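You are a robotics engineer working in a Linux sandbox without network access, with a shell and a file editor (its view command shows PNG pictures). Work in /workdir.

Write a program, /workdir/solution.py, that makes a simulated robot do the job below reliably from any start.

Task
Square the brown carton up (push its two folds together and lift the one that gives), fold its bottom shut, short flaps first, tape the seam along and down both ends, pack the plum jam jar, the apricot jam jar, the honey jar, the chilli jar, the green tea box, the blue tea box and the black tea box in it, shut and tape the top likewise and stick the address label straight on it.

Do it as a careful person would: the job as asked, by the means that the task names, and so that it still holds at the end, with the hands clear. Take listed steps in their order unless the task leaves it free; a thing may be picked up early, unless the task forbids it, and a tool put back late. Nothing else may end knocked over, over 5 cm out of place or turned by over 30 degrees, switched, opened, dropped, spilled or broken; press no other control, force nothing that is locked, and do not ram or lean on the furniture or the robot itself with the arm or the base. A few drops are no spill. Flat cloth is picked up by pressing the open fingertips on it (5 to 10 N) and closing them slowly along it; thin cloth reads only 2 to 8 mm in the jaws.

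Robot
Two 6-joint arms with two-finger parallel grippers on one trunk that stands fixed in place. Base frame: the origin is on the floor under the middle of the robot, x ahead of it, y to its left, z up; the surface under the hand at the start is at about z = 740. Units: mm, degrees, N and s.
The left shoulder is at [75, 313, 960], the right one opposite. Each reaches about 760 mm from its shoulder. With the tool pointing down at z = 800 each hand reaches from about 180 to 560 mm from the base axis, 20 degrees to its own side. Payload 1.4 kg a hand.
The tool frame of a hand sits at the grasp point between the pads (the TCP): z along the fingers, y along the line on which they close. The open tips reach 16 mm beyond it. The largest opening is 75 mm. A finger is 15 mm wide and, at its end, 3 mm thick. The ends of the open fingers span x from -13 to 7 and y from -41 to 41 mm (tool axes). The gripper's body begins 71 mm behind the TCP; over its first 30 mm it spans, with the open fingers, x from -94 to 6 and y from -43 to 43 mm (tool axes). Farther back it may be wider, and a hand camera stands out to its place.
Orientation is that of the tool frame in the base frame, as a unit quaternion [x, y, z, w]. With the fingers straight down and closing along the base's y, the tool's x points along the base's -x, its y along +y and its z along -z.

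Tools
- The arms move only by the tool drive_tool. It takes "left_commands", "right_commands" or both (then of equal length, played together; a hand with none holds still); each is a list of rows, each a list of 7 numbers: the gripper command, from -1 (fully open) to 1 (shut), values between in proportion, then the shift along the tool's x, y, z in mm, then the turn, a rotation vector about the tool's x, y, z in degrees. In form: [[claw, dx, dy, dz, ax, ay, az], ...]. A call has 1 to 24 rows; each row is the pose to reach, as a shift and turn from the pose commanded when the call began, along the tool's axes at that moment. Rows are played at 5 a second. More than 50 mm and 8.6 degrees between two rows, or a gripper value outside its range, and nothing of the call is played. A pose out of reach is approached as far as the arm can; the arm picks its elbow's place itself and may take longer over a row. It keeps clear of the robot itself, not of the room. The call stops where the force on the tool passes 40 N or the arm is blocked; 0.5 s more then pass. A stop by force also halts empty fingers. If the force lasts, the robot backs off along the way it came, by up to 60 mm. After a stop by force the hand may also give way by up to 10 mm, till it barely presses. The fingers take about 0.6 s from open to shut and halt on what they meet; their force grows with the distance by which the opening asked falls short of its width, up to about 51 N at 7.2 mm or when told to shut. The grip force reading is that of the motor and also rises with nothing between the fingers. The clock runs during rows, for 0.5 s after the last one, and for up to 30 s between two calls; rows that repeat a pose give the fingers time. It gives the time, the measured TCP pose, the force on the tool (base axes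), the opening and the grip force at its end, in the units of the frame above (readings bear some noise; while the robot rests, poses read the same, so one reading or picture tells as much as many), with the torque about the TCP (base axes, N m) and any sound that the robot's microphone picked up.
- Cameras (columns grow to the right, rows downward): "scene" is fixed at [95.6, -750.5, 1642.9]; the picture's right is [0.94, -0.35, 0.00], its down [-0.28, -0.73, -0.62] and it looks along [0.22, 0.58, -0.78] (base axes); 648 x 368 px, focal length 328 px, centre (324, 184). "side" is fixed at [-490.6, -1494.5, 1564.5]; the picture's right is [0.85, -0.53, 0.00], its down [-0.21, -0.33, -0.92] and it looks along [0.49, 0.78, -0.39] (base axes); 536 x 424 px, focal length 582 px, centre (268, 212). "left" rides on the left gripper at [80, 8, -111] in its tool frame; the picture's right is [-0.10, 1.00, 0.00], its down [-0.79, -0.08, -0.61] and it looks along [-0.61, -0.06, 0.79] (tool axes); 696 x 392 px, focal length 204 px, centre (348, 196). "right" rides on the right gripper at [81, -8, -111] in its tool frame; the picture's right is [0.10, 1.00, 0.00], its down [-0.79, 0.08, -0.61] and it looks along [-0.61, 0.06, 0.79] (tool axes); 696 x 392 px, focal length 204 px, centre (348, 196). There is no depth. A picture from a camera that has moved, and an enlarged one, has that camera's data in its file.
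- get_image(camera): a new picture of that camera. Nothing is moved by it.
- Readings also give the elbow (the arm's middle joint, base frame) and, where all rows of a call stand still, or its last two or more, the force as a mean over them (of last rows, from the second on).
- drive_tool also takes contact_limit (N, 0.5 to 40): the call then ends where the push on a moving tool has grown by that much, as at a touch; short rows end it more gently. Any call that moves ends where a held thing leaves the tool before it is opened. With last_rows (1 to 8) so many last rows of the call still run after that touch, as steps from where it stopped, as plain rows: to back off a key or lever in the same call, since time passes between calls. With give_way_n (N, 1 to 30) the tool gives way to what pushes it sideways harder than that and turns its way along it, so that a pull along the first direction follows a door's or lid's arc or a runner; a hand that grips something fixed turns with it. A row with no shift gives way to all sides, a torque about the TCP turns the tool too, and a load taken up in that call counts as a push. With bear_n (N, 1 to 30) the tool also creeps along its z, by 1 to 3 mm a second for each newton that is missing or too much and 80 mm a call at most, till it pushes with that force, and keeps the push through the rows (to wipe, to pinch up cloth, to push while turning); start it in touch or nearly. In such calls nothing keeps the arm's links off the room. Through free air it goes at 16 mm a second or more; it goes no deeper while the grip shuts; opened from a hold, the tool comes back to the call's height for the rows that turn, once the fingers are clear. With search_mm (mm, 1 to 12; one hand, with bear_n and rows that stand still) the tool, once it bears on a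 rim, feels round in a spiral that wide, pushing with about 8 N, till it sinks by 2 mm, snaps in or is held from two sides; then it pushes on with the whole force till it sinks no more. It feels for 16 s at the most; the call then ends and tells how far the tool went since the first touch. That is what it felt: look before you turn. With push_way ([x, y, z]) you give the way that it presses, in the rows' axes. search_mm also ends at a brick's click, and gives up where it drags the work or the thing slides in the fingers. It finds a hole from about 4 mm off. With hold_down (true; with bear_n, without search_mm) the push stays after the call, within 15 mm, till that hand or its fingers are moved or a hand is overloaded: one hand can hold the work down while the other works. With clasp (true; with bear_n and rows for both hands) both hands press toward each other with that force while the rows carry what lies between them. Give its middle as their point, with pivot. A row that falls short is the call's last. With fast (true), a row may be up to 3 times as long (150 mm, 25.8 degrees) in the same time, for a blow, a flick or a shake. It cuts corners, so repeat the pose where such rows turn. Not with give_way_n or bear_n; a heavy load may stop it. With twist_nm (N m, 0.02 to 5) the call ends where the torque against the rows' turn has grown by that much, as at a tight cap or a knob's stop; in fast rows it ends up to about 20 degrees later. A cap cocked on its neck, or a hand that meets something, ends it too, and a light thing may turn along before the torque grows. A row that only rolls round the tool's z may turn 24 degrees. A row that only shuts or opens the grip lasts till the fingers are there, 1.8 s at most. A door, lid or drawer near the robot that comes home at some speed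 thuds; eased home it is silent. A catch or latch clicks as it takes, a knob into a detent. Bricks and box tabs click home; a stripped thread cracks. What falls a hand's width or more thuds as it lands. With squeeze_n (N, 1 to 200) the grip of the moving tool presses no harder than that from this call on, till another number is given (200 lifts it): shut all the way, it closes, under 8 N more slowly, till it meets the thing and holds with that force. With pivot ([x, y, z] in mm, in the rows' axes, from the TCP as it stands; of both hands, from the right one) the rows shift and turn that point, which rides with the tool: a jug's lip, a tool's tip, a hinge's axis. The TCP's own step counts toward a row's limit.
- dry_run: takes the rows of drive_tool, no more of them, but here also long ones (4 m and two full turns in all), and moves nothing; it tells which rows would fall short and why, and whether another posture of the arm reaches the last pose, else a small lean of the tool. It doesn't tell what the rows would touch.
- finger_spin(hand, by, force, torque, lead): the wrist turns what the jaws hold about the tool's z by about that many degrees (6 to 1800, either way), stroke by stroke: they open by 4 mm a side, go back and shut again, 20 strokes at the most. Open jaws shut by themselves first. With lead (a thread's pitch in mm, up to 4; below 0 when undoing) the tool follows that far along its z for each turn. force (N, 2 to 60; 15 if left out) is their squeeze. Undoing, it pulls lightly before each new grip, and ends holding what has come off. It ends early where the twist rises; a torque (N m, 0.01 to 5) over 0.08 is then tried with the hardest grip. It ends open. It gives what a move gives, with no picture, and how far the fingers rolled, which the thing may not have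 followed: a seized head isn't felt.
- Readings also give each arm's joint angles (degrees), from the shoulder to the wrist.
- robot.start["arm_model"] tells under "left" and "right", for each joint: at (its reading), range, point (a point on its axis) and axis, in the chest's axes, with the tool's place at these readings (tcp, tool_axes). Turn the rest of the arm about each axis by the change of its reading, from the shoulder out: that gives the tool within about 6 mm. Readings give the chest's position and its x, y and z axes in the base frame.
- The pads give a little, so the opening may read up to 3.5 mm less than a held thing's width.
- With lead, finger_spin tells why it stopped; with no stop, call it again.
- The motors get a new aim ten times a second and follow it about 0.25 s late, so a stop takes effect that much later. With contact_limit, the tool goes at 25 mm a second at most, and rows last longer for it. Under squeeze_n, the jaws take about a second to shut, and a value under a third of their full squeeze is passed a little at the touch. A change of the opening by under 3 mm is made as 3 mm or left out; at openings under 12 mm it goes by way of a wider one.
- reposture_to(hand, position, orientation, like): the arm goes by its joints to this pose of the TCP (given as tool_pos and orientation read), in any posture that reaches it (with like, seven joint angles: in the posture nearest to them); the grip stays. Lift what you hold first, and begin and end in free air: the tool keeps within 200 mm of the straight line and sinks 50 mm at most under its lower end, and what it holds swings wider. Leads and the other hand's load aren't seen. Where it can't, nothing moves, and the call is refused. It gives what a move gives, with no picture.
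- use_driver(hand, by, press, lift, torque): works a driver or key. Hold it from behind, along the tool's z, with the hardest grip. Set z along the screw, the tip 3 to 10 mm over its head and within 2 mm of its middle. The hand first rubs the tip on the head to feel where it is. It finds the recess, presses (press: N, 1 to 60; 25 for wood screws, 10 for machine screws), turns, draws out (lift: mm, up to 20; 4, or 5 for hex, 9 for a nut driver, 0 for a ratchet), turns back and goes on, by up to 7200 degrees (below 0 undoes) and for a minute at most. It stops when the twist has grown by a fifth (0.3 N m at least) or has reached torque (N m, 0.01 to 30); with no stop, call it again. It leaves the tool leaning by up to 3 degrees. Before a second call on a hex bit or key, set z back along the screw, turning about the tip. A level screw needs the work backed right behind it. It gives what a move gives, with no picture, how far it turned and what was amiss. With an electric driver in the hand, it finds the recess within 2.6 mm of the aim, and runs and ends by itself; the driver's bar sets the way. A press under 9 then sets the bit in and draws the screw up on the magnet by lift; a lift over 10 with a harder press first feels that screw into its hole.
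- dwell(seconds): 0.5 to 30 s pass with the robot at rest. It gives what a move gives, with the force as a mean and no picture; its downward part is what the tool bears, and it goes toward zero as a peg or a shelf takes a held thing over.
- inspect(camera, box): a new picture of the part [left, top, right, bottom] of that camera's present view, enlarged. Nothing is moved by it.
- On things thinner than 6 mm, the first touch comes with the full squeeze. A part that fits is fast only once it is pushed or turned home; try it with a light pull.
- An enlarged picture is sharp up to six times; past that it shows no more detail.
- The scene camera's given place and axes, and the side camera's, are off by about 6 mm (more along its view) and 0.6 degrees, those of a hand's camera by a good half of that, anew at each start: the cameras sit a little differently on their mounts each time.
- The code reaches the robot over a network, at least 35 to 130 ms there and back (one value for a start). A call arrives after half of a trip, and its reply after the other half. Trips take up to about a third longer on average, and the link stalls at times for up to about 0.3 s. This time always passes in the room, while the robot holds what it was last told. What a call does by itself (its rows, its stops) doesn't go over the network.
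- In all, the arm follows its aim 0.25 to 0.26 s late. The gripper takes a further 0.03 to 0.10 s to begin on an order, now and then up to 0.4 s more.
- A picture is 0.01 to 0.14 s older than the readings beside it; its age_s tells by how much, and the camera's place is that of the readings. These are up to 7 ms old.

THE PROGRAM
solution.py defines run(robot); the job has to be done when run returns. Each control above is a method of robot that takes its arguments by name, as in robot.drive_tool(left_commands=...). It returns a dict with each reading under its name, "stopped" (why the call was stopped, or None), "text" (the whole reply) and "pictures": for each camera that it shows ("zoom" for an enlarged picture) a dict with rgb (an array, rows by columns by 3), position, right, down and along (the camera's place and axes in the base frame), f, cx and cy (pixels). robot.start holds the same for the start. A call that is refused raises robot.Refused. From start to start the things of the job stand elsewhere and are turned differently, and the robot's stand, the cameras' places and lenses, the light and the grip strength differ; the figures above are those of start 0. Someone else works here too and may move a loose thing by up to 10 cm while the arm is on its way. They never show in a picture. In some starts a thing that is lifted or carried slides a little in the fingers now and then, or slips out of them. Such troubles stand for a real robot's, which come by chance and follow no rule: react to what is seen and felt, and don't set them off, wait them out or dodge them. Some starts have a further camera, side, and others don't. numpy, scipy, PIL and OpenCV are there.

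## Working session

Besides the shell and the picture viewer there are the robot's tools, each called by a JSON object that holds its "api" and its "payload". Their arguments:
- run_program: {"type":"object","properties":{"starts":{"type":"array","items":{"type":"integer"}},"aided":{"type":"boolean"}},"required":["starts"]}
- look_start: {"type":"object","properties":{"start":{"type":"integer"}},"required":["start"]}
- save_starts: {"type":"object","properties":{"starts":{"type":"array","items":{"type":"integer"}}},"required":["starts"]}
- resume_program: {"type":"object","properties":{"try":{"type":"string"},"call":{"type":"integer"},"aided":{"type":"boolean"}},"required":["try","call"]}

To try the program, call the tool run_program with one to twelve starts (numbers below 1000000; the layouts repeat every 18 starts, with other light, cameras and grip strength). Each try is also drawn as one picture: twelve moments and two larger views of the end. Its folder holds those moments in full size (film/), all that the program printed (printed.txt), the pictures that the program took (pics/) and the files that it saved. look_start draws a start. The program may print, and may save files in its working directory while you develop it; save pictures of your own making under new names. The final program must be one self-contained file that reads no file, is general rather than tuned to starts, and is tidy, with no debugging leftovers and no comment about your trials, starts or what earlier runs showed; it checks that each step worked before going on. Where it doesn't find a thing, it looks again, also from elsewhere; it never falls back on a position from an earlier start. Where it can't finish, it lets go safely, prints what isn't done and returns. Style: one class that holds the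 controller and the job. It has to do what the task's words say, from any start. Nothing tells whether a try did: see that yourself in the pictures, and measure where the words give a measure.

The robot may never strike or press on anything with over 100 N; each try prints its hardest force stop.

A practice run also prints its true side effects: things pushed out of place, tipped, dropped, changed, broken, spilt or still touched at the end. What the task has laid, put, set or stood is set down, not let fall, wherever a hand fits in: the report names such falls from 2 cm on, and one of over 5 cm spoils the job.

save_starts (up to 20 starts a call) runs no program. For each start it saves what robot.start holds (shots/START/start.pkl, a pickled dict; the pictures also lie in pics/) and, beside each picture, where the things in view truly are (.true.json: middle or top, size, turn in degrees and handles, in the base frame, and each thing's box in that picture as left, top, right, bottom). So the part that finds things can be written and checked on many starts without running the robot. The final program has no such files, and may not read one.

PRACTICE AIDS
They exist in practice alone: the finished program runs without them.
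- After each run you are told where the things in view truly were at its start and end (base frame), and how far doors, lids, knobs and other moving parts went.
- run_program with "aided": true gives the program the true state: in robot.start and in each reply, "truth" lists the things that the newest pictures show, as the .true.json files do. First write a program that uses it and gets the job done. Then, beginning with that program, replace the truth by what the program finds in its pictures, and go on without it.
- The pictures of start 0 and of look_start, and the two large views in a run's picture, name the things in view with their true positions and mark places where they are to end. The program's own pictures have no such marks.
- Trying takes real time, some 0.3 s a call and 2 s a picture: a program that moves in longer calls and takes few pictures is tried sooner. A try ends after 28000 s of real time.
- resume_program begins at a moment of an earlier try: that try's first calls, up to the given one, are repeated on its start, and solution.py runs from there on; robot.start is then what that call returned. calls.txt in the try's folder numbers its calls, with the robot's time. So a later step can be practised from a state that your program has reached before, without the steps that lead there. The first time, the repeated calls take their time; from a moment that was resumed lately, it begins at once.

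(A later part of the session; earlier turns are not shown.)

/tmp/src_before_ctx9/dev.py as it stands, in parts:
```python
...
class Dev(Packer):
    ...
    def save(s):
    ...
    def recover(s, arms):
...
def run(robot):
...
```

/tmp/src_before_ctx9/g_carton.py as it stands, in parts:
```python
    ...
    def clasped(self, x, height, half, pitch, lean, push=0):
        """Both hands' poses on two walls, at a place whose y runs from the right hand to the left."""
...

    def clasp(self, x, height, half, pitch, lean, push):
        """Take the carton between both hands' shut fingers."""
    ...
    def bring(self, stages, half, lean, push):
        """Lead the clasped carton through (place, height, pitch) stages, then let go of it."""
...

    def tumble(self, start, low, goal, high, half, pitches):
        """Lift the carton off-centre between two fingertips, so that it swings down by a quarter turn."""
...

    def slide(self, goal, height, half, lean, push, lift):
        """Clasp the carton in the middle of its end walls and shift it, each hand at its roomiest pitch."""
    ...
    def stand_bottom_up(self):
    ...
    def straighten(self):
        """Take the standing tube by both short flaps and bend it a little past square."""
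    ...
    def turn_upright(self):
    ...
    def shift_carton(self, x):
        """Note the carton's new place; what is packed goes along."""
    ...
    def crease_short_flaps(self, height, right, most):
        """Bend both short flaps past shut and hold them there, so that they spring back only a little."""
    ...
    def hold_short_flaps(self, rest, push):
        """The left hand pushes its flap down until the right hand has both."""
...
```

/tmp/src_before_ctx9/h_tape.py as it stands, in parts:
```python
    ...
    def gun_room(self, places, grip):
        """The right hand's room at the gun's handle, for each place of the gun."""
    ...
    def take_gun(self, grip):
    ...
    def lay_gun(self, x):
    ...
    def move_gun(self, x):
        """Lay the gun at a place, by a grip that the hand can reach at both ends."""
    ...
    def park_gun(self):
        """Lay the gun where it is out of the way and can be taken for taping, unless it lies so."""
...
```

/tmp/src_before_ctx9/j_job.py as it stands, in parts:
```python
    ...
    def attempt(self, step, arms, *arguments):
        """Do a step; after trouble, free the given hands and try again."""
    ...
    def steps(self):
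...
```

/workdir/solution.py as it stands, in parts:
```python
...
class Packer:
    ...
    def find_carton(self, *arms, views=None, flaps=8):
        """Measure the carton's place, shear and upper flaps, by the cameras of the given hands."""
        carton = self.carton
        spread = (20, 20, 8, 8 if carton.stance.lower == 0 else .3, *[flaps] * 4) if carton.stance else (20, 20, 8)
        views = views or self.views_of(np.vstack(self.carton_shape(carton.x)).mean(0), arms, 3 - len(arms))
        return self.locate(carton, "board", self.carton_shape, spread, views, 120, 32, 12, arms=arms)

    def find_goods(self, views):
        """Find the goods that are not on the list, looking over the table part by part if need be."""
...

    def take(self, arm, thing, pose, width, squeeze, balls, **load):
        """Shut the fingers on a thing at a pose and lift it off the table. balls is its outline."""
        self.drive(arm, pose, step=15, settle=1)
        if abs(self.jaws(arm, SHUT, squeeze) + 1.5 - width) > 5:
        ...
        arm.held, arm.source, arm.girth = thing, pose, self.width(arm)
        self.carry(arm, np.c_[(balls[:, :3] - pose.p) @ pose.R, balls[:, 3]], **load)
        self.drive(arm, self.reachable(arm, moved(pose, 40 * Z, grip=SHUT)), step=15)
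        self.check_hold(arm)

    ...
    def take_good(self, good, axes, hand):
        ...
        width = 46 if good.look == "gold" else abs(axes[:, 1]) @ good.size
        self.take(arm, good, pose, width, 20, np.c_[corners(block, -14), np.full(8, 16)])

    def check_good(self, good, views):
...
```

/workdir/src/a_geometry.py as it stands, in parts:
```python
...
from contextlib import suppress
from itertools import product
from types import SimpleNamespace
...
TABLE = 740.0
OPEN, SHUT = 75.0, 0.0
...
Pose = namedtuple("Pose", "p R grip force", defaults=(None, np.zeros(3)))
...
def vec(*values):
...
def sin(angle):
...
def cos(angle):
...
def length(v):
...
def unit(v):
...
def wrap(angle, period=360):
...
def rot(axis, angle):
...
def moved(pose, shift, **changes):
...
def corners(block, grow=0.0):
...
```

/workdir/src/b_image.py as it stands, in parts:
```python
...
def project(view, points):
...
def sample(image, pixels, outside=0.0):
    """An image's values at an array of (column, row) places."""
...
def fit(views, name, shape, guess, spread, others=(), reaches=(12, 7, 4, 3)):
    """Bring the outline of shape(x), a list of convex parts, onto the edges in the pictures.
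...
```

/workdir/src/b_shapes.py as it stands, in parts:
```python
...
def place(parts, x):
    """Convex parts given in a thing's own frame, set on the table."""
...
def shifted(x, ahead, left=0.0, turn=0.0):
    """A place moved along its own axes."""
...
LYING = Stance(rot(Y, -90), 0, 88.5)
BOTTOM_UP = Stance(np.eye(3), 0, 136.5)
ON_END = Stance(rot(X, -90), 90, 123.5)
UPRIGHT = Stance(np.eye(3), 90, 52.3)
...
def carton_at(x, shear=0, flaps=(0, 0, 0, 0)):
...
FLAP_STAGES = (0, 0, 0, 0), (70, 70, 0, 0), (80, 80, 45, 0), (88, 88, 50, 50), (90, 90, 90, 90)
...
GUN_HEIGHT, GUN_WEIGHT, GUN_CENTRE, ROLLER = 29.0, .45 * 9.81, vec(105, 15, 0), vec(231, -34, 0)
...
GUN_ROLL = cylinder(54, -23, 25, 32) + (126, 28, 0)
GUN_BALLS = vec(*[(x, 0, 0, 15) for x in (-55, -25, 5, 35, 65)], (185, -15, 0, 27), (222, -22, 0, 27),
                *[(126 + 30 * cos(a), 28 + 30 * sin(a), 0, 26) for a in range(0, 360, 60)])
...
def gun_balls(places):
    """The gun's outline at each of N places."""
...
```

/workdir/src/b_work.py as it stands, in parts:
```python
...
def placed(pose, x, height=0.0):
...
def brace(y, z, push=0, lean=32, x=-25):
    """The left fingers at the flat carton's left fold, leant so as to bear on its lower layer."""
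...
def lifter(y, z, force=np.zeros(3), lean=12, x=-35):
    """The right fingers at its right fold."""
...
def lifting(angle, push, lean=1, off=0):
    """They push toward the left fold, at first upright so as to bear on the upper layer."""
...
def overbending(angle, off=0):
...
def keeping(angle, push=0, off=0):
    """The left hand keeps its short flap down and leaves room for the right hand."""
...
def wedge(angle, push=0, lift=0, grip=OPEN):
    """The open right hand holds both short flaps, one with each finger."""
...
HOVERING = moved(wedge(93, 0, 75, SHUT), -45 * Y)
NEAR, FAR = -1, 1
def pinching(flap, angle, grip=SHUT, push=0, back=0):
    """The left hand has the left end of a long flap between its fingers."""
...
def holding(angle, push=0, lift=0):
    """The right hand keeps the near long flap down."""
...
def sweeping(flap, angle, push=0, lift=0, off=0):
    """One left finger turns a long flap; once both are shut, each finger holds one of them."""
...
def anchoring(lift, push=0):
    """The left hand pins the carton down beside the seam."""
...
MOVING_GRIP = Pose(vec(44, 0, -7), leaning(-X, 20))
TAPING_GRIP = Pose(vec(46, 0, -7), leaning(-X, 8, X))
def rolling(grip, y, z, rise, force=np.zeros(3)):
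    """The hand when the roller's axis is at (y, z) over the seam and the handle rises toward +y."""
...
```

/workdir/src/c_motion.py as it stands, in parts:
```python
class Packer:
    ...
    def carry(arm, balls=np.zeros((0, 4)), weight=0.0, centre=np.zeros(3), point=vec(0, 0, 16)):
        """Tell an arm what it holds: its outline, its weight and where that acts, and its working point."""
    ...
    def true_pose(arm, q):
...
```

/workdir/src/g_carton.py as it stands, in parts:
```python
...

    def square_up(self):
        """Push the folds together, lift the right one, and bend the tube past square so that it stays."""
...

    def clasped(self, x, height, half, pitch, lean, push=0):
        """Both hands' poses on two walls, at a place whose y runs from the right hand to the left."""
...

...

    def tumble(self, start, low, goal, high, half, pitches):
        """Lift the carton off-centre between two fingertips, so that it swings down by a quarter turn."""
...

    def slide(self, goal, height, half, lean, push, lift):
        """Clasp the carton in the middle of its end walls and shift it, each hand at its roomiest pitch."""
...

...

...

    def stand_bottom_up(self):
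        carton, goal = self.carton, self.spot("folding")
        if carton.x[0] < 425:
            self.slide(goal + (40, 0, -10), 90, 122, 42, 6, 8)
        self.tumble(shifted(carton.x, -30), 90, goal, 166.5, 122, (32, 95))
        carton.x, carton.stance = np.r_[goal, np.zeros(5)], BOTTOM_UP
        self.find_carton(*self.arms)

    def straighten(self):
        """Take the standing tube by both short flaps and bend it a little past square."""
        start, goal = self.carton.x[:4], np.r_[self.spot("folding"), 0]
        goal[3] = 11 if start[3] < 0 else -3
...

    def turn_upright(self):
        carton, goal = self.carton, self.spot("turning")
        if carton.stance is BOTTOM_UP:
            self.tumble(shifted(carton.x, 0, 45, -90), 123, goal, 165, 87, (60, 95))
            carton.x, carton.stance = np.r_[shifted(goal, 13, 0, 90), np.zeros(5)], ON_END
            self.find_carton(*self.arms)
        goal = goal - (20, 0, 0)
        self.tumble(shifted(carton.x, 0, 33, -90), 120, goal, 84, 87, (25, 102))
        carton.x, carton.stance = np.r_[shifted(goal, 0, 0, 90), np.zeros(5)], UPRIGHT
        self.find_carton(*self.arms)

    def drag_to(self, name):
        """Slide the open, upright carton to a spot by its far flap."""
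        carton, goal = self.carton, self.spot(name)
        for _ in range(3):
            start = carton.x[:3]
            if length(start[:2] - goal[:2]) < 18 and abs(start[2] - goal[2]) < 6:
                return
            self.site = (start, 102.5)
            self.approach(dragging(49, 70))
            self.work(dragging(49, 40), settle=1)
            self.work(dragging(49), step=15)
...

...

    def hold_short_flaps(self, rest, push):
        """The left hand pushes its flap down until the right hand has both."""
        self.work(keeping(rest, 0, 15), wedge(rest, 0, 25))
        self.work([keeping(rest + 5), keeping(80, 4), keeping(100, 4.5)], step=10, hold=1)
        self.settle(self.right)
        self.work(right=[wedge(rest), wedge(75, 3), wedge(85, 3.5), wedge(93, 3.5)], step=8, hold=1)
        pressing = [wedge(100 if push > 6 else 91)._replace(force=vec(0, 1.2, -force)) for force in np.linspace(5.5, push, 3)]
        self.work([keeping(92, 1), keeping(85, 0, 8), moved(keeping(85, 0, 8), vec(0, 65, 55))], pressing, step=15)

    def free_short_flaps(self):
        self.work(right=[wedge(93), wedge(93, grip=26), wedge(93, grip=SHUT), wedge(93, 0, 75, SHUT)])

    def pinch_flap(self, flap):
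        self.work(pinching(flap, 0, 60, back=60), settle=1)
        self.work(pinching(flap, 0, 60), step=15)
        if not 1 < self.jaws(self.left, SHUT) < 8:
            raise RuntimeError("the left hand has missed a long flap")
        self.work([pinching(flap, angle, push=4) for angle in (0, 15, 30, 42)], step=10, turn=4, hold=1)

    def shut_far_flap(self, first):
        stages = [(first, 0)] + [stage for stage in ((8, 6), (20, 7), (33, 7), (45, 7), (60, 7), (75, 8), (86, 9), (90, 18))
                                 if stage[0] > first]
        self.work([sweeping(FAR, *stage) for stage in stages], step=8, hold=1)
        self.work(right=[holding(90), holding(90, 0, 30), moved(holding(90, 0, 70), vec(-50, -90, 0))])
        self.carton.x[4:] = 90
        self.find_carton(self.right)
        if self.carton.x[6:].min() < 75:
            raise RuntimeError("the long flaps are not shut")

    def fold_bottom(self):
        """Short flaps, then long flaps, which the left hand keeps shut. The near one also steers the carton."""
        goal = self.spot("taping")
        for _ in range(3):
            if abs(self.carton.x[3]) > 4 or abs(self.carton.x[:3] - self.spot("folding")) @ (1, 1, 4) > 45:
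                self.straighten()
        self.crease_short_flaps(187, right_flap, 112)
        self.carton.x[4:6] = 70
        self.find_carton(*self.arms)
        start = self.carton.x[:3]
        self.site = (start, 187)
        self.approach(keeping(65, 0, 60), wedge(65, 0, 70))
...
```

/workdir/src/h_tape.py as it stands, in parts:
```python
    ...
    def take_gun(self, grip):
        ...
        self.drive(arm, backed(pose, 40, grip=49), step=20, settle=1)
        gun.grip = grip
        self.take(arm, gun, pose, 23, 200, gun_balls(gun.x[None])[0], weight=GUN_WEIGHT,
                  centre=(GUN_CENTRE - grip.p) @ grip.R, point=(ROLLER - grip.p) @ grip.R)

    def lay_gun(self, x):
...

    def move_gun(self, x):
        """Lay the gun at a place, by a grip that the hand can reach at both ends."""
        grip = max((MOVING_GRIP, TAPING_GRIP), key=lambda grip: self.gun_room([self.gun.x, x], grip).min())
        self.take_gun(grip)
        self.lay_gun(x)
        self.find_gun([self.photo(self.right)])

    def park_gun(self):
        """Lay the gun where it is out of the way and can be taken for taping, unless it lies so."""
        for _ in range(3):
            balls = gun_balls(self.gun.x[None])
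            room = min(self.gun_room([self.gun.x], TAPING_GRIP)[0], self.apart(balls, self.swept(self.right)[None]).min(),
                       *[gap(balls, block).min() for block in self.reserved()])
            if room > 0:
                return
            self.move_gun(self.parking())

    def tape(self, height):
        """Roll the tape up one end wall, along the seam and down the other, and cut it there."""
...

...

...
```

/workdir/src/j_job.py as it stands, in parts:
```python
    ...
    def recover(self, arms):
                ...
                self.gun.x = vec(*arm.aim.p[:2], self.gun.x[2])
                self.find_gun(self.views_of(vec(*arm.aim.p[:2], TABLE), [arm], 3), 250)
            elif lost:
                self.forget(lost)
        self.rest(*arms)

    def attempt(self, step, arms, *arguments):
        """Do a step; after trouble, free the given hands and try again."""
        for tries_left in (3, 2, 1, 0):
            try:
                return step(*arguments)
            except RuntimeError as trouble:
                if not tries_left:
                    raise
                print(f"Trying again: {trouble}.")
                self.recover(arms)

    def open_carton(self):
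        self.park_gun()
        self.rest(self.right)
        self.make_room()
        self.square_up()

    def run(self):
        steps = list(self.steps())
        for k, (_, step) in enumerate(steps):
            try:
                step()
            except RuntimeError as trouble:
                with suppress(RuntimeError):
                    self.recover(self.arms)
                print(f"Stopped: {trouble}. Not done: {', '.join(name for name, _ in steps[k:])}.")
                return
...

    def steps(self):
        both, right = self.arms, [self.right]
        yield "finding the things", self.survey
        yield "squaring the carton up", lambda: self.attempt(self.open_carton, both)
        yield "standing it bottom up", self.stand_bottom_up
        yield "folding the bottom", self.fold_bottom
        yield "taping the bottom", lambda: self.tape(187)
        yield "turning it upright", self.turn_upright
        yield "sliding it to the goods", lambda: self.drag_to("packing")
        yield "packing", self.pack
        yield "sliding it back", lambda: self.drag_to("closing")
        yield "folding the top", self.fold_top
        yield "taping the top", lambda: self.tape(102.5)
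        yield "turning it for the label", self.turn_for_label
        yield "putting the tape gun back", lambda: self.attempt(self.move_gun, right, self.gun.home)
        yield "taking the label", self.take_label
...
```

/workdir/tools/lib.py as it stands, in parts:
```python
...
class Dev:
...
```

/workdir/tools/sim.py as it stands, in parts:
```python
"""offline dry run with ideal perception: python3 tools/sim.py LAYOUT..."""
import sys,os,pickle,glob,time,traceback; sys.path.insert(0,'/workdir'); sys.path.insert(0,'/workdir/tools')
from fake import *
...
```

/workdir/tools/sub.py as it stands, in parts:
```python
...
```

```bash
cd /workdir; cat > /tmp/e.py <<'EOF'
import sys; sys.path.insert(0,'/workdir/tools')
from sub import *
between('g_carton','    def square_up(self):','    def clasped(self','''    def flat_site(self):
        """Where the carton would lie if it fell flat, and the angle by which it stands open."""
        angle = 90 + self.carton.x[3] if self.carton.stance else 0
        return shifted(self.carton.x, 0, 85 * cos(angle) - 85), angle

    def prise_open(self, left_lean, right_lean):
        """Push the flat carton's folds together, the right one lifted a little, till the layers part."""
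        def push(*stages, step=10):
            self.work([brace(207, -6, min(force, 25), left_lean) for _, force in stages],
                      [lifting(*stage, right_lean) for stage in stages], step=step)

        self.work(brace(214, 15, 0, left_lean), lifter(-217, 20), settle=1)
        self.work(brace(214, -6, 0, left_lean), lifter(-217, 4), step=5)
        push((1, 5), step=6)
        push((8, 8), (8, 11))
        push((8, 25), (8, 25), (8, 25), (12, 22), (18, 16), (30, 10))
        push((45, 7))
        left, right = (self.pose(arm) for arm in self.arms)
        if length(left.p + 16 * left.R[:, 2] - right.p - 16 * right.R[:, 2]) > 404:
            push((25, 5), (2, 3))
            raise RuntimeError("the carton doesn't open")

    def square_up(self, leans):
        """Open the carton and bend the tube past square, so that it stays."""
        was, hovers = self.flat_site()[0], (brace(220, 150), lifter(-215, 150))
        self.site = (was, 0)
        self.approach(*hovers, hold=2)
        self.find_carton(*self.arms, views=[self.photo(arm) for arm in self.arms])
        site, angle = self.flat_site()
        if length(site[:2] - was[:2]) > 20:
            raise RuntimeError("the carton is not where it was")
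        self.site, goal = (site, 0), shifted(site, 0, -np.clip(site[1] + 141, 0, 121) if angle else -121)
        for arm, hover in zip(self.arms, hovers):
            self.stay(arm, placed(hover, site))
        self.carton.maybe = [(carton_at(shifted(site, 0, 85 - 85 * cos(each)), each - 90), LYING) for each in (25, 55)]
        if angle:
            self.work(brace(214, 15), lifting(angle - 6, 0, off=25), settle=1)
            self.work(brace(214, -6), lifting(angle - 6, 0, off=10), step=5)
        else:
            self.prise_open(*next(leans))
        stages = np.linspace(angle or 45, 90, 4)[1:]
        self.work([brace(207, -6, 4)] * 3, [lifting(each, 4) for each in stages], step=14)
        self.work(brace(207, 24, x=-15), step=8)
        self.expect((carton_at(shifted(goal, 0, 84)), LYING), (carton_at(shifted(goal, 0, 35), -35), LYING))
        self.go([placed(brace(207, 24, 0, 35, -15), (site + goal) / 2), placed(brace(207, 18, 0, 60, -15), goal)],
                [placed(overbending(90, 5), x) for x in ((site + goal) / 2, goal)], step=10)
        self.site = (goal, 0)
        self.work(right=[overbending(each) for each in range(90, 146, 5)], step=12)
        self.wait(30)
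        self.work(right=[overbending(each) for each in range(140, 69, -10)], step=20)
        self.work([brace(246, 30, 0, 60, -15), brace(266, 230)], [lifter(-124, 200, lean=20, x=-20)] * 2)
        self.find_carton(*self.arms)
        if abs(self.carton.x[3]) > 15:
            raise RuntimeError("the carton doesn't stay square")

''')
between('g_carton','    def tumble(self','    def slide(self','''    def tumble(self, start, low, goal, high, half, pitches, lift, *ways):
        """Lift the carton off-centre between two fingertips, so that it swings down by a quarter turn."""
        self.clasp(start, low, half, pitches[0], 42, 6)
        self.expect(*ways)
        stages = [(start + (goal - start) * t, high * sin(90 * t) + low * cos(90 * t) + lift,
                   pitches[0] + (pitches[1] - pitches[0]) * t) for t in np.linspace(0, 1, 9)]
        self.bring(stages + [(goal, high + 4, pitches[1]), (goal, high - 3, pitches[1])], half, 42, 6)
        self.find_carton(*self.arms)

''')
between('g_carton','    def stand_bottom_up','    def straighten','''    def stand_bottom_up(self):
        carton, goal = self.carton, self.spot("folding")
        if carton.stance is LYING:
            if carton.x[0] < 425:
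                self.slide(goal + (40, 0, -10), 90, 122, 42, 6, 8)
            self.tumble(shifted(carton.x, -30), 90, goal, 166.5, 122, (32, 95), 14,
                        (carton_at(goal), BOTTOM_UP), (carton_at(shifted(goal, 30)), LYING))
        if carton.stance is not BOTTOM_UP:
            raise RuntimeError("the carton doesn't stand up")

''')
between('g_carton','    def turn_upright','    def drag_to','''    def turn_upright(self):
        """Two quarter turns, each lifting the side that is to be on top."""
        carton, spot = self.carton, self.spot("turning")

        def grip(ahead):
            return shifted(vec(*carton.x[:2], wrap(carton.x[2] - 90, 180)), ahead)

        def at(ahead, yaw=90, flaps=0):
            return carton_at(spot + (ahead, 0, yaw), 0, [flaps] * 4)

        if carton.stance is BOTTOM_UP:
            self.tumble(grip(-50), 134, spot, 170, 87, (60, 95), 20,
                        (at(2), ON_END), (at(-50), UPRIGHT), (at(50, 90, 90), BOTTOM_UP))
        if carton.stance is ON_END:
            way = int(np.sign(sin(carton.x[2])))
            self.tumble(grip(-33 * way), 100, spot - (16 + 24 * way, 0, 0), 84, 87, (45, 90)[::way], 20, (at(-16), UPRIGHT),
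                        (at(9 * way - 16, 90 * way), ON_END), (at(-57 * way - 16, -90 * way), ON_END))
        if carton.stance is not UPRIGHT:
            raise RuntimeError("the carton doesn't turn upright")

''')
between('g_carton','    def hold_short_flaps',None,'''    def hold_short_flaps(self, rest, push):
        """The left hand pushes its flap down until the right hand has both."""
        self.work(keeping(rest, 0, 15), wedge(rest, 0, 25))
        self.work([keeping(rest + 5), keeping(80, 4), keeping(100, 4.5)], step=10, hold=1)
        self.settle(self.right)
        self.work(right=[wedge(rest), wedge(75, 3), wedge(85, 3.5), wedge(93, 3.5)], step=8, hold=1)
        pressing = [wedge(100 if push > 6 else 91)._replace(force=vec(0, 1.2, -force)) for force in np.linspace(5.5, push, 3)]
        self.work([keeping(92, 1)] + [moved(keeping(85, 0, 8), vec(0, y, z)) for y, z in ((12, 0), (65, 55))], pressing, step=15)

    def free_short_flaps(self):
        self.work(right=[wedge(93), wedge(93, grip=26), wedge(93, grip=SHUT), wedge(93, 0, 75, SHUT), HOVERING])

    def pinch_flap(self, flap, angle):
        """Take a long flap by its left end and turn it at least far enough to keep the short flaps down."""
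        opening = 34 if angle else 60
        self.work(pinching(flap, angle, opening, back=60), settle=1)
        self.work(pinching(flap, angle, opening), step=15)
        if not 1 < self.jaws(self.left, SHUT) < 8:
            raise RuntimeError("the left hand has missed a long flap")
        self.work([pinching(flap, each, push=4) for each in np.linspace(angle, 42, 4)], step=10, turn=4, hold=1)

    def long_flaps(self):
        """The angles of the near and the far long flap; those not yet folded count as upright."""
        return [min(angle, 84) if angle > 20 else 0 for angle in self.carton.x[6:]]

    def shut_far_flap(self, first):
        stages = [stage for stage in ((8, 6), (20, 7), (33, 7), (45, 7), (60, 7), (75, 8), (86, 9), (90, 18)) if stage[0] > first]
        self.work([sweeping(FAR, *stage) for stage in [(first, 0)] + stages], step=8, hold=1)
        self.work(right=[holding(90), holding(90, 0, 30), moved(holding(90, 0, 70), vec(-50, -90, 0))])
        self.carton.x[4:] = 90
        self.find_carton(self.right)
        if self.carton.x[6:].min() < 72:
            raise RuntimeError("the long flaps are not shut")

    def fold_near_bottom_flap(self):
        """Fold the short flaps, then the near long one. By that the left hand also swings the carton round."""
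        carton, goal, angle = self.carton, self.spot("taping"), self.long_flaps()[0]
        if angle:
            self.site = (carton.x, 187)
            self.approach(pinching(NEAR, angle, 34, back=60), HOVERING)
            self.pinch_flap(NEAR, angle)
        else:
            for _ in range(3):
                if carton.x[4:6].max() < 25 and (
                        abs(carton.x[3]) > 4 or abs(carton.x[:3] - self.spot("folding")) @ (1, 1, 4) > 45):
                    self.straighten()
            self.crease_short_flaps(187, right_flap, 112)
            carton.x[4:6] = 70
            self.find_carton(*self.arms)
            self.site = (carton.x, 187)
            self.approach(keeping(65, 0, 60), wedge(65, 0, 70))
            self.hold_short_flaps(65, 5.5)
            self.pinch_flap(NEAR, 0)
            self.free_short_flaps()
        self.go(*[[placed(pose, x, 187) for x in np.linspace(carton.x[:3], goal, 7)[1:]]
                  for pose in (pinching(NEAR, 42, push=2), HOVERING)], step=12, turn=3, hold=2)
        self.shift_carton(goal)
        self.site = (goal, 187)
        self.work([pinching(NEAR, each, push=4) for each in (55, 65, 72)], step=10, turn=4, hold=1)
        self.work(right=holding(72, 0, 30), settle=1)
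        self.work(right=[holding(72), holding(72, 6)], step=10, hold=1)
        self.work(pinching(NEAR, 70, 15), hold=2)
        self.work([pinching(NEAR, 66, 15, back=25), pinching(NEAR, 60, 15, back=60)])

    def fold_bottom(self):
        """Fold the flaps that aren't folded yet. The left hand is left holding the long ones shut."""
        near, far = self.long_flaps()
        if near < 72:
            self.fold_near_bottom_flap()
        else:
            self.site = (self.carton.x, 187)
            self.approach(pinching(FAR, 0, 60, back=90), holding(near, 0, 30))
        self.work(right=[holding(80, 7), holding(90, 11)], step=8, hold=1)
        if far < 42:
            self.pinch_flap(FAR, far)
            self.work([pinching(FAR, angle, push=4) for angle in (55, 65, 72)], step=10, turn=4, hold=1)
            self.wait(10)
            self.work([pinching(FAR, angle, push=2) for angle in (60, 45)], step=10, turn=5)
            self.work(pinching(FAR, 42, 26), hold=2)
            self.work(pinching(FAR, 42, 26, back=60))
        first = max(far - 5, 38)
        self.work([moved(sweeping(FAR, first, 0, 35), vec(6, y, 0)) for y in (70, 0)], settle=1)
        self.shut_far_flap(first)

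    def fold_top(self):
        """Likewise on the packed carton, which is heavy enough for the long flaps to be pushed over."""
        near, far = (max(angle - 5, 0) for angle in self.long_flaps())
        outside = sweeping(NEAR, near, 0, near / 3, 12)
        if near:
            self.site = (self.carton.x, 102.5)
            self.approach(moved(outside, vec(0, 50, 30)), HOVERING)
            self.work([outside, sweeping(NEAR, near)], step=15)
        else:
            self.crease_short_flaps(102.5, right_top_flap, 106)
            self.hold_short_flaps(60, 11)
            self.work([moved(outside, vec(0, 50, 15)), outside], settle=1)
            self.work([sweeping(NEAR, *stage) for stage in ((0, 0), (8, 6), (20, 8), (33, 8), (45, 8), (54, 8))],
                      step=8, hold=2)
            self.free_short_flaps()
        self.work([sweeping(NEAR, *stage) for stage in ((62, 9), (75, 10), (88, 11)) if stage[0] > near], step=8, hold=1)
        self.work(right=holding(88, 0, 30), settle=1)
        self.work(right=[holding(88), holding(90, 14)], step=10, hold=1)
        self.work([sweeping(NEAR, 88), sweeping(NEAR, 88, 0, 100), sweeping(FAR, far, 0, 50 + far / 2, 12),
                   sweeping(FAR, far, 0, far / 3, 12)], settle=1)
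        self.shut_far_flap(far)
''')
# ---- tape
between('h_tape','    def move_gun(self','    def park_gun','''    def move_gun(self, x):
        """Lay the gun at a place, by a grip that the hand can reach at both ends."""
        grip = max((MOVING_GRIP, TAPING_GRIP), key=lambda grip: self.gun_room([self.gun.x, x], grip).min())
        self.take_gun(grip)
        self.lay_gun(x)
        self.find_gun([self.photo(self.right)])

    def return_gun(self):
        gun = self.gun
        for _ in range(3):
            if length(gun.x[:2] - gun.home[:2]) < 15 and abs(wrap(gun.x[2] - gun.home[2])) < 6:
                return
            self.move_gun(gun.home)
        raise RuntimeError("the tape gun doesn't stay in its place")

''')
between('h_tape','    def tape(self',None,'''    def check_grip(self):
        """Measure how the gun lies in the fingers, from the outline of its roll."""
        arm, gun = self.right, self.gun
        view = self.photo(arm)
        hand = self.true_pose(arm, view.q)

        def grip(x):
            return Pose(gun.grip.p + x[:3], Rotation.from_rotvec(x[3:], degrees=True).as_matrix() @ gun.grip.R)

        def shape(x):
            return [(GUN_ROLL - grip(x).p) @ grip(x).R @ hand.R.T + hand.p]

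        best = max((fit([view], "tape", shape, vec(0, 0, 0, 0, pitch, 0), (5, 3, 5, 2, 7, 2), reaches=(22, 14, 8, 4, 3))
                    for pitch in (0, -7, 7)), key=lambda one: one.support)
        if best.support < .55:
            raise RuntimeError("the tape gun doesn't lie right in the hand")
        self.note_grip(grip(best.x))

    def note_grip(self, grip):
        self.gun.grip = grip
        self.carry(self.right, np.c_[(GUN_BALLS[:, :3] - grip.p) @ grip.R, GUN_BALLS[:, 3]], GUN_WEIGHT,
                   (GUN_CENTRE - grip.p) @ grip.R, (ROLLER - grip.p) @ grip.R)

    def ready_gun(self, height):
        """Bring the gun to the start of the seam."""
        self.park_gun()
        self.take_gun(TAPING_GRIP)
        self.site = (self.carton.x, height)
        self.approach(right=rolling(self.gun.grip, -200, 50, 85), step=20, hold=3)
        self.check_grip()

    def tape(self, height):
        """Roll the tape up one end wall, along the seam and down the other, and cut it there."""
        arm, gun = self.right, self.gun

        def roll(*stages, **options):
            self.work(right=[rolling(gun.grip, *stage) for stage in stages], **{"step": 8, "hold": 1, **options})

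        def roller():
            p, R = self.pose(arm)[:2]
            return (p + R @ arm.point - (*self.carton.x[:2], TABLE + height)) @ rot(Z, self.carton.x[2])

        self.attempt(self.ready_gun, [arm], height)
        roll((-175, -20, 92), (-150, -46, 94), step=20, settle=2)
        roll((-130, -46, 94), (-130, -46, 94, 6.5 * Y), (-130, -46, 94, 6.5 * Y), (-130, -10, 94, 6.5 * Y))
        for z in range(-5, 40, 5):
            roll((-130, z, 94, 2 * Y))
            if roller()[1] > -119:
                break
        roll((-112, 16, 92), (-110, 14, 92, -6.5 * Z), step=6)
        roll((-60, 14, 86, -8 * Z), (-15, 14, 84, -10 * Z))
        self.work([sweeping(FAR, 90), sweeping(FAR, 90, 0, 25), moved(anchoring(30), 25 * Y), anchoring(10)])
        self.work([anchoring(0), anchoring(0, 15)], step=8, hold=1)
        roll((60, 14, 62, -8 * Z), (108, 14, 45, -6.5 * Z), turn=3)
        roll((112, 14, 42), (130, 14, 42), (138, 0, 42), (134, -10, 42))
        roll((131, -10, 42, -6.5 * Y), (131, -10, 42, -6.5 * Y), (131, -46, 40, -6.5 * Y))
        roll((131, -46, 58, -3 * Y), turn=3)
        roll((140, -50, 58), (180, -50, 58))
        roll((180, 50, 62), (60, 50, 80), (-170, 50, 90), step=20, hold=3)
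        self.check_hold(arm)
        with suppress(RuntimeError):
            self.check_grip()
        self.work([anchoring(0), anchoring(40)])
        self.carton.maybe = [(carton_at(self.carton.x, 0, FLAP_STAGES[3]), self.carton.stance)]
        self.rest(self.left)
        self.lay_gun(gun.x)

    def check_tape(self, height):
        """Look from both ends for the strip: all along the seam, and down both end walls."""
        carton, views = self.carton, []
        spots = [(vec(0, y, height + 2), Z) for y in range(-100, 101, 25)]
        spots += [(vec(0, end * 123.5, height - down), end * Y) for end in (-1, 1) for down in (12, 28)]

        def shows(view, point, normal):
            points = place([point + np.outer((-45, -9, 9, 45), X)], carton.x)[0]
            pixels = project(view, points)
            red, _, blue = sample(view.colour, pixels).T + .01
            return (unit(view.p - points[1]) @ rot(Z, carton.x[2]) @ normal > .15 and not sample(view.hidden, pixels, 1.0).any()
                    and (blue / red)[1:3].sum() < .82 * (blue / red)[::3].sum() and red[1:3].sum() > .7 * red[::3].sum())

        for count in (1, 2):
            for arm in (self.right, self.left):
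                end = carton.x[2] - 90 * arm.side
                views += self.photos(arm, vec(*carton.x[:2], TABLE + height - 30), 350, count, rises=(30, 55),
                                     turns=(end - 45, end + 25))
                self.rest(arm)
            self.find_carton(*self.arms, views=views)
            bare = [normal for point, normal in spots if not any(shows(view, point, normal) for view in views)]
            if len(bare) < 2 and all(normal is Z for normal in bare) and carton.x[6:].min() > 75:
                return
        raise RuntimeError("the tape is not all on")
''')
sub('h_tape','''        gun.grip = grip
        self.take(arm, gun, pose, 23, 200, gun_balls(gun.x[None])[0], weight=GUN_WEIGHT,
                  centre=(GUN_CENTRE - grip.p) @ grip.R, point=(ROLLER - grip.p) @ grip.R)
''','''        self.take(arm, gun, pose, 23, 200, lambda: self.note_grip(grip))
''')
sub('f_goods','''    def take(self, arm, thing, pose, width, squeeze, balls, **load):
        """Shut the fingers on a thing at a pose and lift it off the table. balls is its outline."""
''','''    def take(self, arm, thing, pose, width, squeeze, note_load):
        """Shut the fingers on a thing at a pose and lift it off the table."""
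''','''        self.carry(arm, np.c_[(balls[:, :3] - pose.p) @ pose.R, balls[:, 3]], **load)
''','''        note_load()
''','''        self.take(arm, good, pose, width, 20, np.c_[corners(block, -14), np.full(8, 16)])
''','''        balls = np.c_[(corners(block, -14) - pose.p) @ pose.R, np.full(8, 16)]
        self.take(arm, good, pose, width, 20, lambda: self.carry(arm, balls))
''')
sub('j_job','''                self.find_gun(self.views_of(vec(*arm.aim.p[:2], TABLE), [arm], 3), 250)
''','''                self.find_gun(self.views_of(vec(*arm.aim.p[:2], TABLE), [arm], 3), 250)
''','''        self.rest(*arms)

''','''        carton = self.carton
        if len(arms) > 1 and carton and (carton.stance is BOTTOM_UP or carton.stance is UPRIGHT):
            carton.maybe += [(carton_at(carton.x, carton.x[3], flaps), carton.stance) for flaps in FLAP_STAGES]
        self.rest(*arms)

''')
between('j_job','    def attempt(self','    def run(self','''    def attempt(self, step, arms, *arguments):
        """Do a step; after trouble, free the given hands and try again. With both, the carton is measured anew."""
        for tries_left in range(4, -1, -1):
            try:
                if tries_left < 4:
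                    self.recover(arms)
                    if len(arms) > 1:
                        self.find_carton(*arms, turn=48)
                return step(*arguments)
            except RuntimeError as trouble:
                if not tries_left:
                    raise
                print(f"Trying again: {trouble}.")

    def open_carton(self, leans):
        self.attempt(self.park_gun, [self.right])
        self.rest(self.right)
        self.attempt(self.make_room, [self.left])
        self.square_up(leans)

    def seal(self, fold, height):
        fold()
        self.tape(height)
        self.check_tape(height)

''')
between('j_job','    def steps(self',None,'''    def steps(self):
        """The job's steps: what each is called, its method and arguments, and the hands that it needs."""
        both, right = self.arms, [self.right]
        yield "squaring the carton up", self.open_carton, both, cycle(((32, 1), (38, -4), (30, -3), (42, 1)))
        yield "standing it bottom up", self.stand_bottom_up, both
        yield "shutting and taping the bottom", self.seal, both, self.fold_bottom, 187
        yield "turning it upright", self.turn_upright, both
        yield "sliding it to the goods", self.drag_to, both, "packing"
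        yield "packing", self.pack, [self.left]
        yield "sliding it back", self.drag_to, both, "closing"
        yield "shutting and taping the top", self.seal, both, self.fold_top, 102.5
        yield "turning it for the label", self.turn_for_label, both
        yield "putting the tape gun back", self.return_gun, right
        yield "labelling", self.label_carton, both
''')
sub('a_geometry','from itertools import product','from itertools import cycle, product')
EOF
python3 /tmp/e.py; cat tools/label.py | head -40; ls runs/060*/pics runs/061*/pics; ls shots | head -30
```

```text
def label_pose(tipc,a,phi,psi=0,roll=1,g=1):
    dd=rot(Z,psi)@a; z=dd*cos(phi)-Z*sin(phi)
    return tipc-16*z,frame(z,roll*np.cross(Z,dd)),g
def shift(d,C1,yaw1,F=9,z=55):
    C,u,v=upright(d); y0=np.degrees(np.arctan2(v[1],v[0]))
    both=lambda *L:{h:[clasp(h,C+(C1-C)*t+Z*(z+dz),rot(Z,y0+(yaw1-y0)*t)@Y,75,gap,f,half=122,lean=30) for t,dz,gap,f in L] for h in H}
    d.move(**{h:w[0] for h,w in both((0,90,30,0)).items()})
    d.go(**both((0,0,18,0)),settle=1,quiet=True); d.go(**both((0,0,0,0),(0,0,0,F)),step=8,hold=1)
    d.go(**both(*[(t,0,0,F) for t in np.linspace(0,1,7)[1:]]),step=12,turn=3,hold=1)
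    d.go(**both((1,0,0,0),(1,0,20,0),(1,110,40,0)),quiet=True)
def stick(d,look,th=35):
    C,u,v=upright(d); P=lambda a,b,c:C+a*u+b*v+(102.5+c)*Z
    Lp=lambda a,c,g=1:label_pose(P(a,-42,c),u,th,g=g)
    RP=frame(-Z*cos(30)-u*sin(30),u); press=lambda a,z,F=0,w=44:tip(P(a,-42,z),RP,1-w/37.5,-F*Z)
    d.move(right=Lp(-12,110),left=press(110,70)); d.go(right=Lp(-12,80),settle=2); look('over')
    d.go(right=Lp(-12,64),step=5); look('touch')
    d.go(right=[Lp(-24,45),Lp(-32,25)],step=8); look('mid')
    d.go(right=[Lp(-36,12),Lp(-38,4)],step=8,hold=1); look('low'); d.mark('low')
    d.go(left=press(45,20),settle=1,quiet=True); d.go(left=[press(45,0),press(45,0,8)],step=8,hold=1); look('pressed')
    d.jaws('right',1-14/37.5,squeeze_n=200); look('open')
    p,R,_=Lp(-38,4); d.go(right=(p-R[:,2]*15,R),step=5); look('back15'); d.go(right=(p-R[:,2]*40,R),step=8); look('back40'); d.go(right=(p-R[:,2]*100+Z*30,R),quiet=True); d.mark('free')
    last=45
    for a in(20,-5,-28,-48):
        d.go(left=[press(last,0),press(last,12),press(a,12),press(a,0),press(a,0,8)],step=10,hold=1,quiet=True); last=a; look(a)
    d.go(left=[press(last,0),press(last,60),press(150,100)],quiet=True); look('done')
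runs/060_start15/pics:
504_zoom.json
504_zoom.png
509_zoom.json
509_zoom.png
510_right.json
510_right.png
513_zoom.json
513_zoom.png
514_right.json
514_right.png
516_zoom.json
516_zoom.png
518_zoom.json
518_zoom.png
520_zoom.json
520_zoom.png
521_right.json
521_right.png
523_zoom.json
523_zoom.png
524_right.json
524_right.png

runs/061_start15/pics:
513_zoom.json
513_zoom.png
522_right.json
522_right.png
529_zoom.json
529_zoom.png
531_zoom.json
531_zoom.png
533_zoom.json
533_zoom.png
535_zoom.json
535_zoom.png
539_zoom.json
539_zoom.png
541_zoom.json
541_zoom.png
543_zoom.json
543_zoom.png
545_zoom.json
545_zoom.png
548_zoom.json
548_zoom.png
550_zoom.json
550_zoom.png
552_zoom.json
552_zoom.png
554_zoom.json
554_zoom.png
556_zoom.json
556_zoom.png
0
1
10
100
11
12
13
14
15
16
17
18
19
2
20
3
33
4
5
6
7
8
9
```

```bash
cd /workdir; python3 - <<'EOF'
import sys; sys.path.insert(0,'tools')
from PIL import Image
fs=['runs/060_start15/pics/510_right.png','runs/060_start15/pics/514_right.png','runs/060_start15/pics/524_right.png','runs/060_start15/pics/523_zoom.png','runs/061_start15/pics/529_zoom.png','runs/061_start15/pics/556_zoom.png']
M=Image.new('RGB',(696*2,392*3))
for k,f in enumerate(fs):
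    i=Image.open(f).convert('RGB'); i.thumbnail((696,392)); M.paste(i,(k%2*696,k//2*392))
M.save('view/a.png')
EOF
python3 - <<'EOF'
import json,glob
for i in range(18):
    T={}
    for f in glob.glob(f'/workdir/shots/{i}/**/*.true.json',recursive=True):
        d=json.load(open(f)); 
        for t in (d if isinstance(d,list) else d.get('things',[])): T[t['name']]=t
    b=[t['centre'][0] for k,t in T.items() if 'bottom flap' in k]; t_=[t['centre'][0] for k,t in T.items() if 'top flap' in k]
    print(i,round(sum(b)/max(len(b),1)),round(sum(t_)/max(len(t_),1)),end=' | ')
EOF
```

```text
0 263 424 | 1 270 455 | 2 370 557 | 3 416 0 | 4 284 422 | 5 338 0 | 6 335 0 | 7 322 0 | 8 386 0 | 9 316 0 | 10 383 0 | 11 270 457 | 12 292 0 | 13 371 0 | 14 421 0 | 15 371 0 | 16 291 437 | 17 387 541 | 
```

View /workdir/view/a.png

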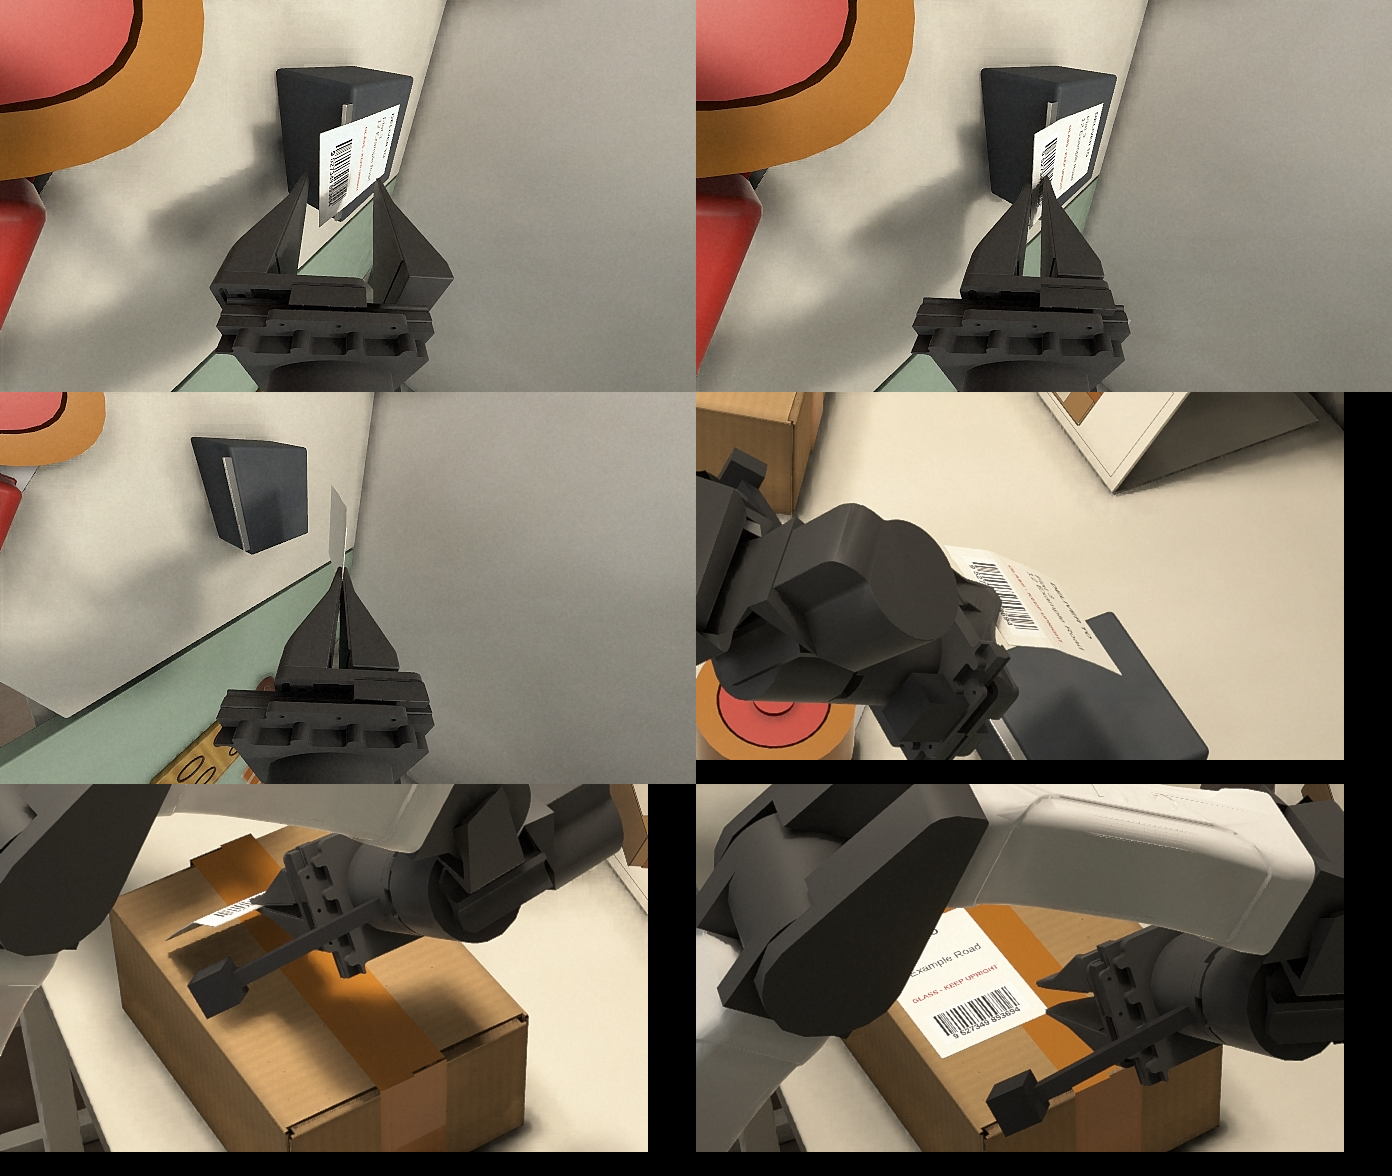

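```bash
cd /workdir; ls runs/00[2-5]*/pics | head -40; ls view | head -30
```

```text
runs/002_start3/pics:
000_left.json
000_left.png
000_right.json
000_right.png
000_scene.json
000_scene.png
000_side.json
000_side.png
001_zoom.json
001_zoom.png
002_zoom.json
002_zoom.png
003_zoom.json
003_zoom.png
004_zoom.json
004_zoom.png
005_zoom.json
005_zoom.png
006_zoom.json
006_zoom.png
007_zoom.json
007_zoom.png
008_zoom.json
008_zoom.png

runs/003_start3/pics:
000_left.json
000_left.png
000_right.json
000_right.png
000_scene.json
000_scene.png
000_side.json
000_side.png
002_right.json
002_right.png
004_right.json
004_right.png
006_right.json
a.png
b.png
ba13.pkl
ba15.pkl
cal18.pkl
cal19.pkl
cal20.pkl
cal21.pkl
cal22.pkl
cal23.pkl
fit11.pkl
fit13.pkl
fit15.pkl
true13.pkl
true15.pkl
```

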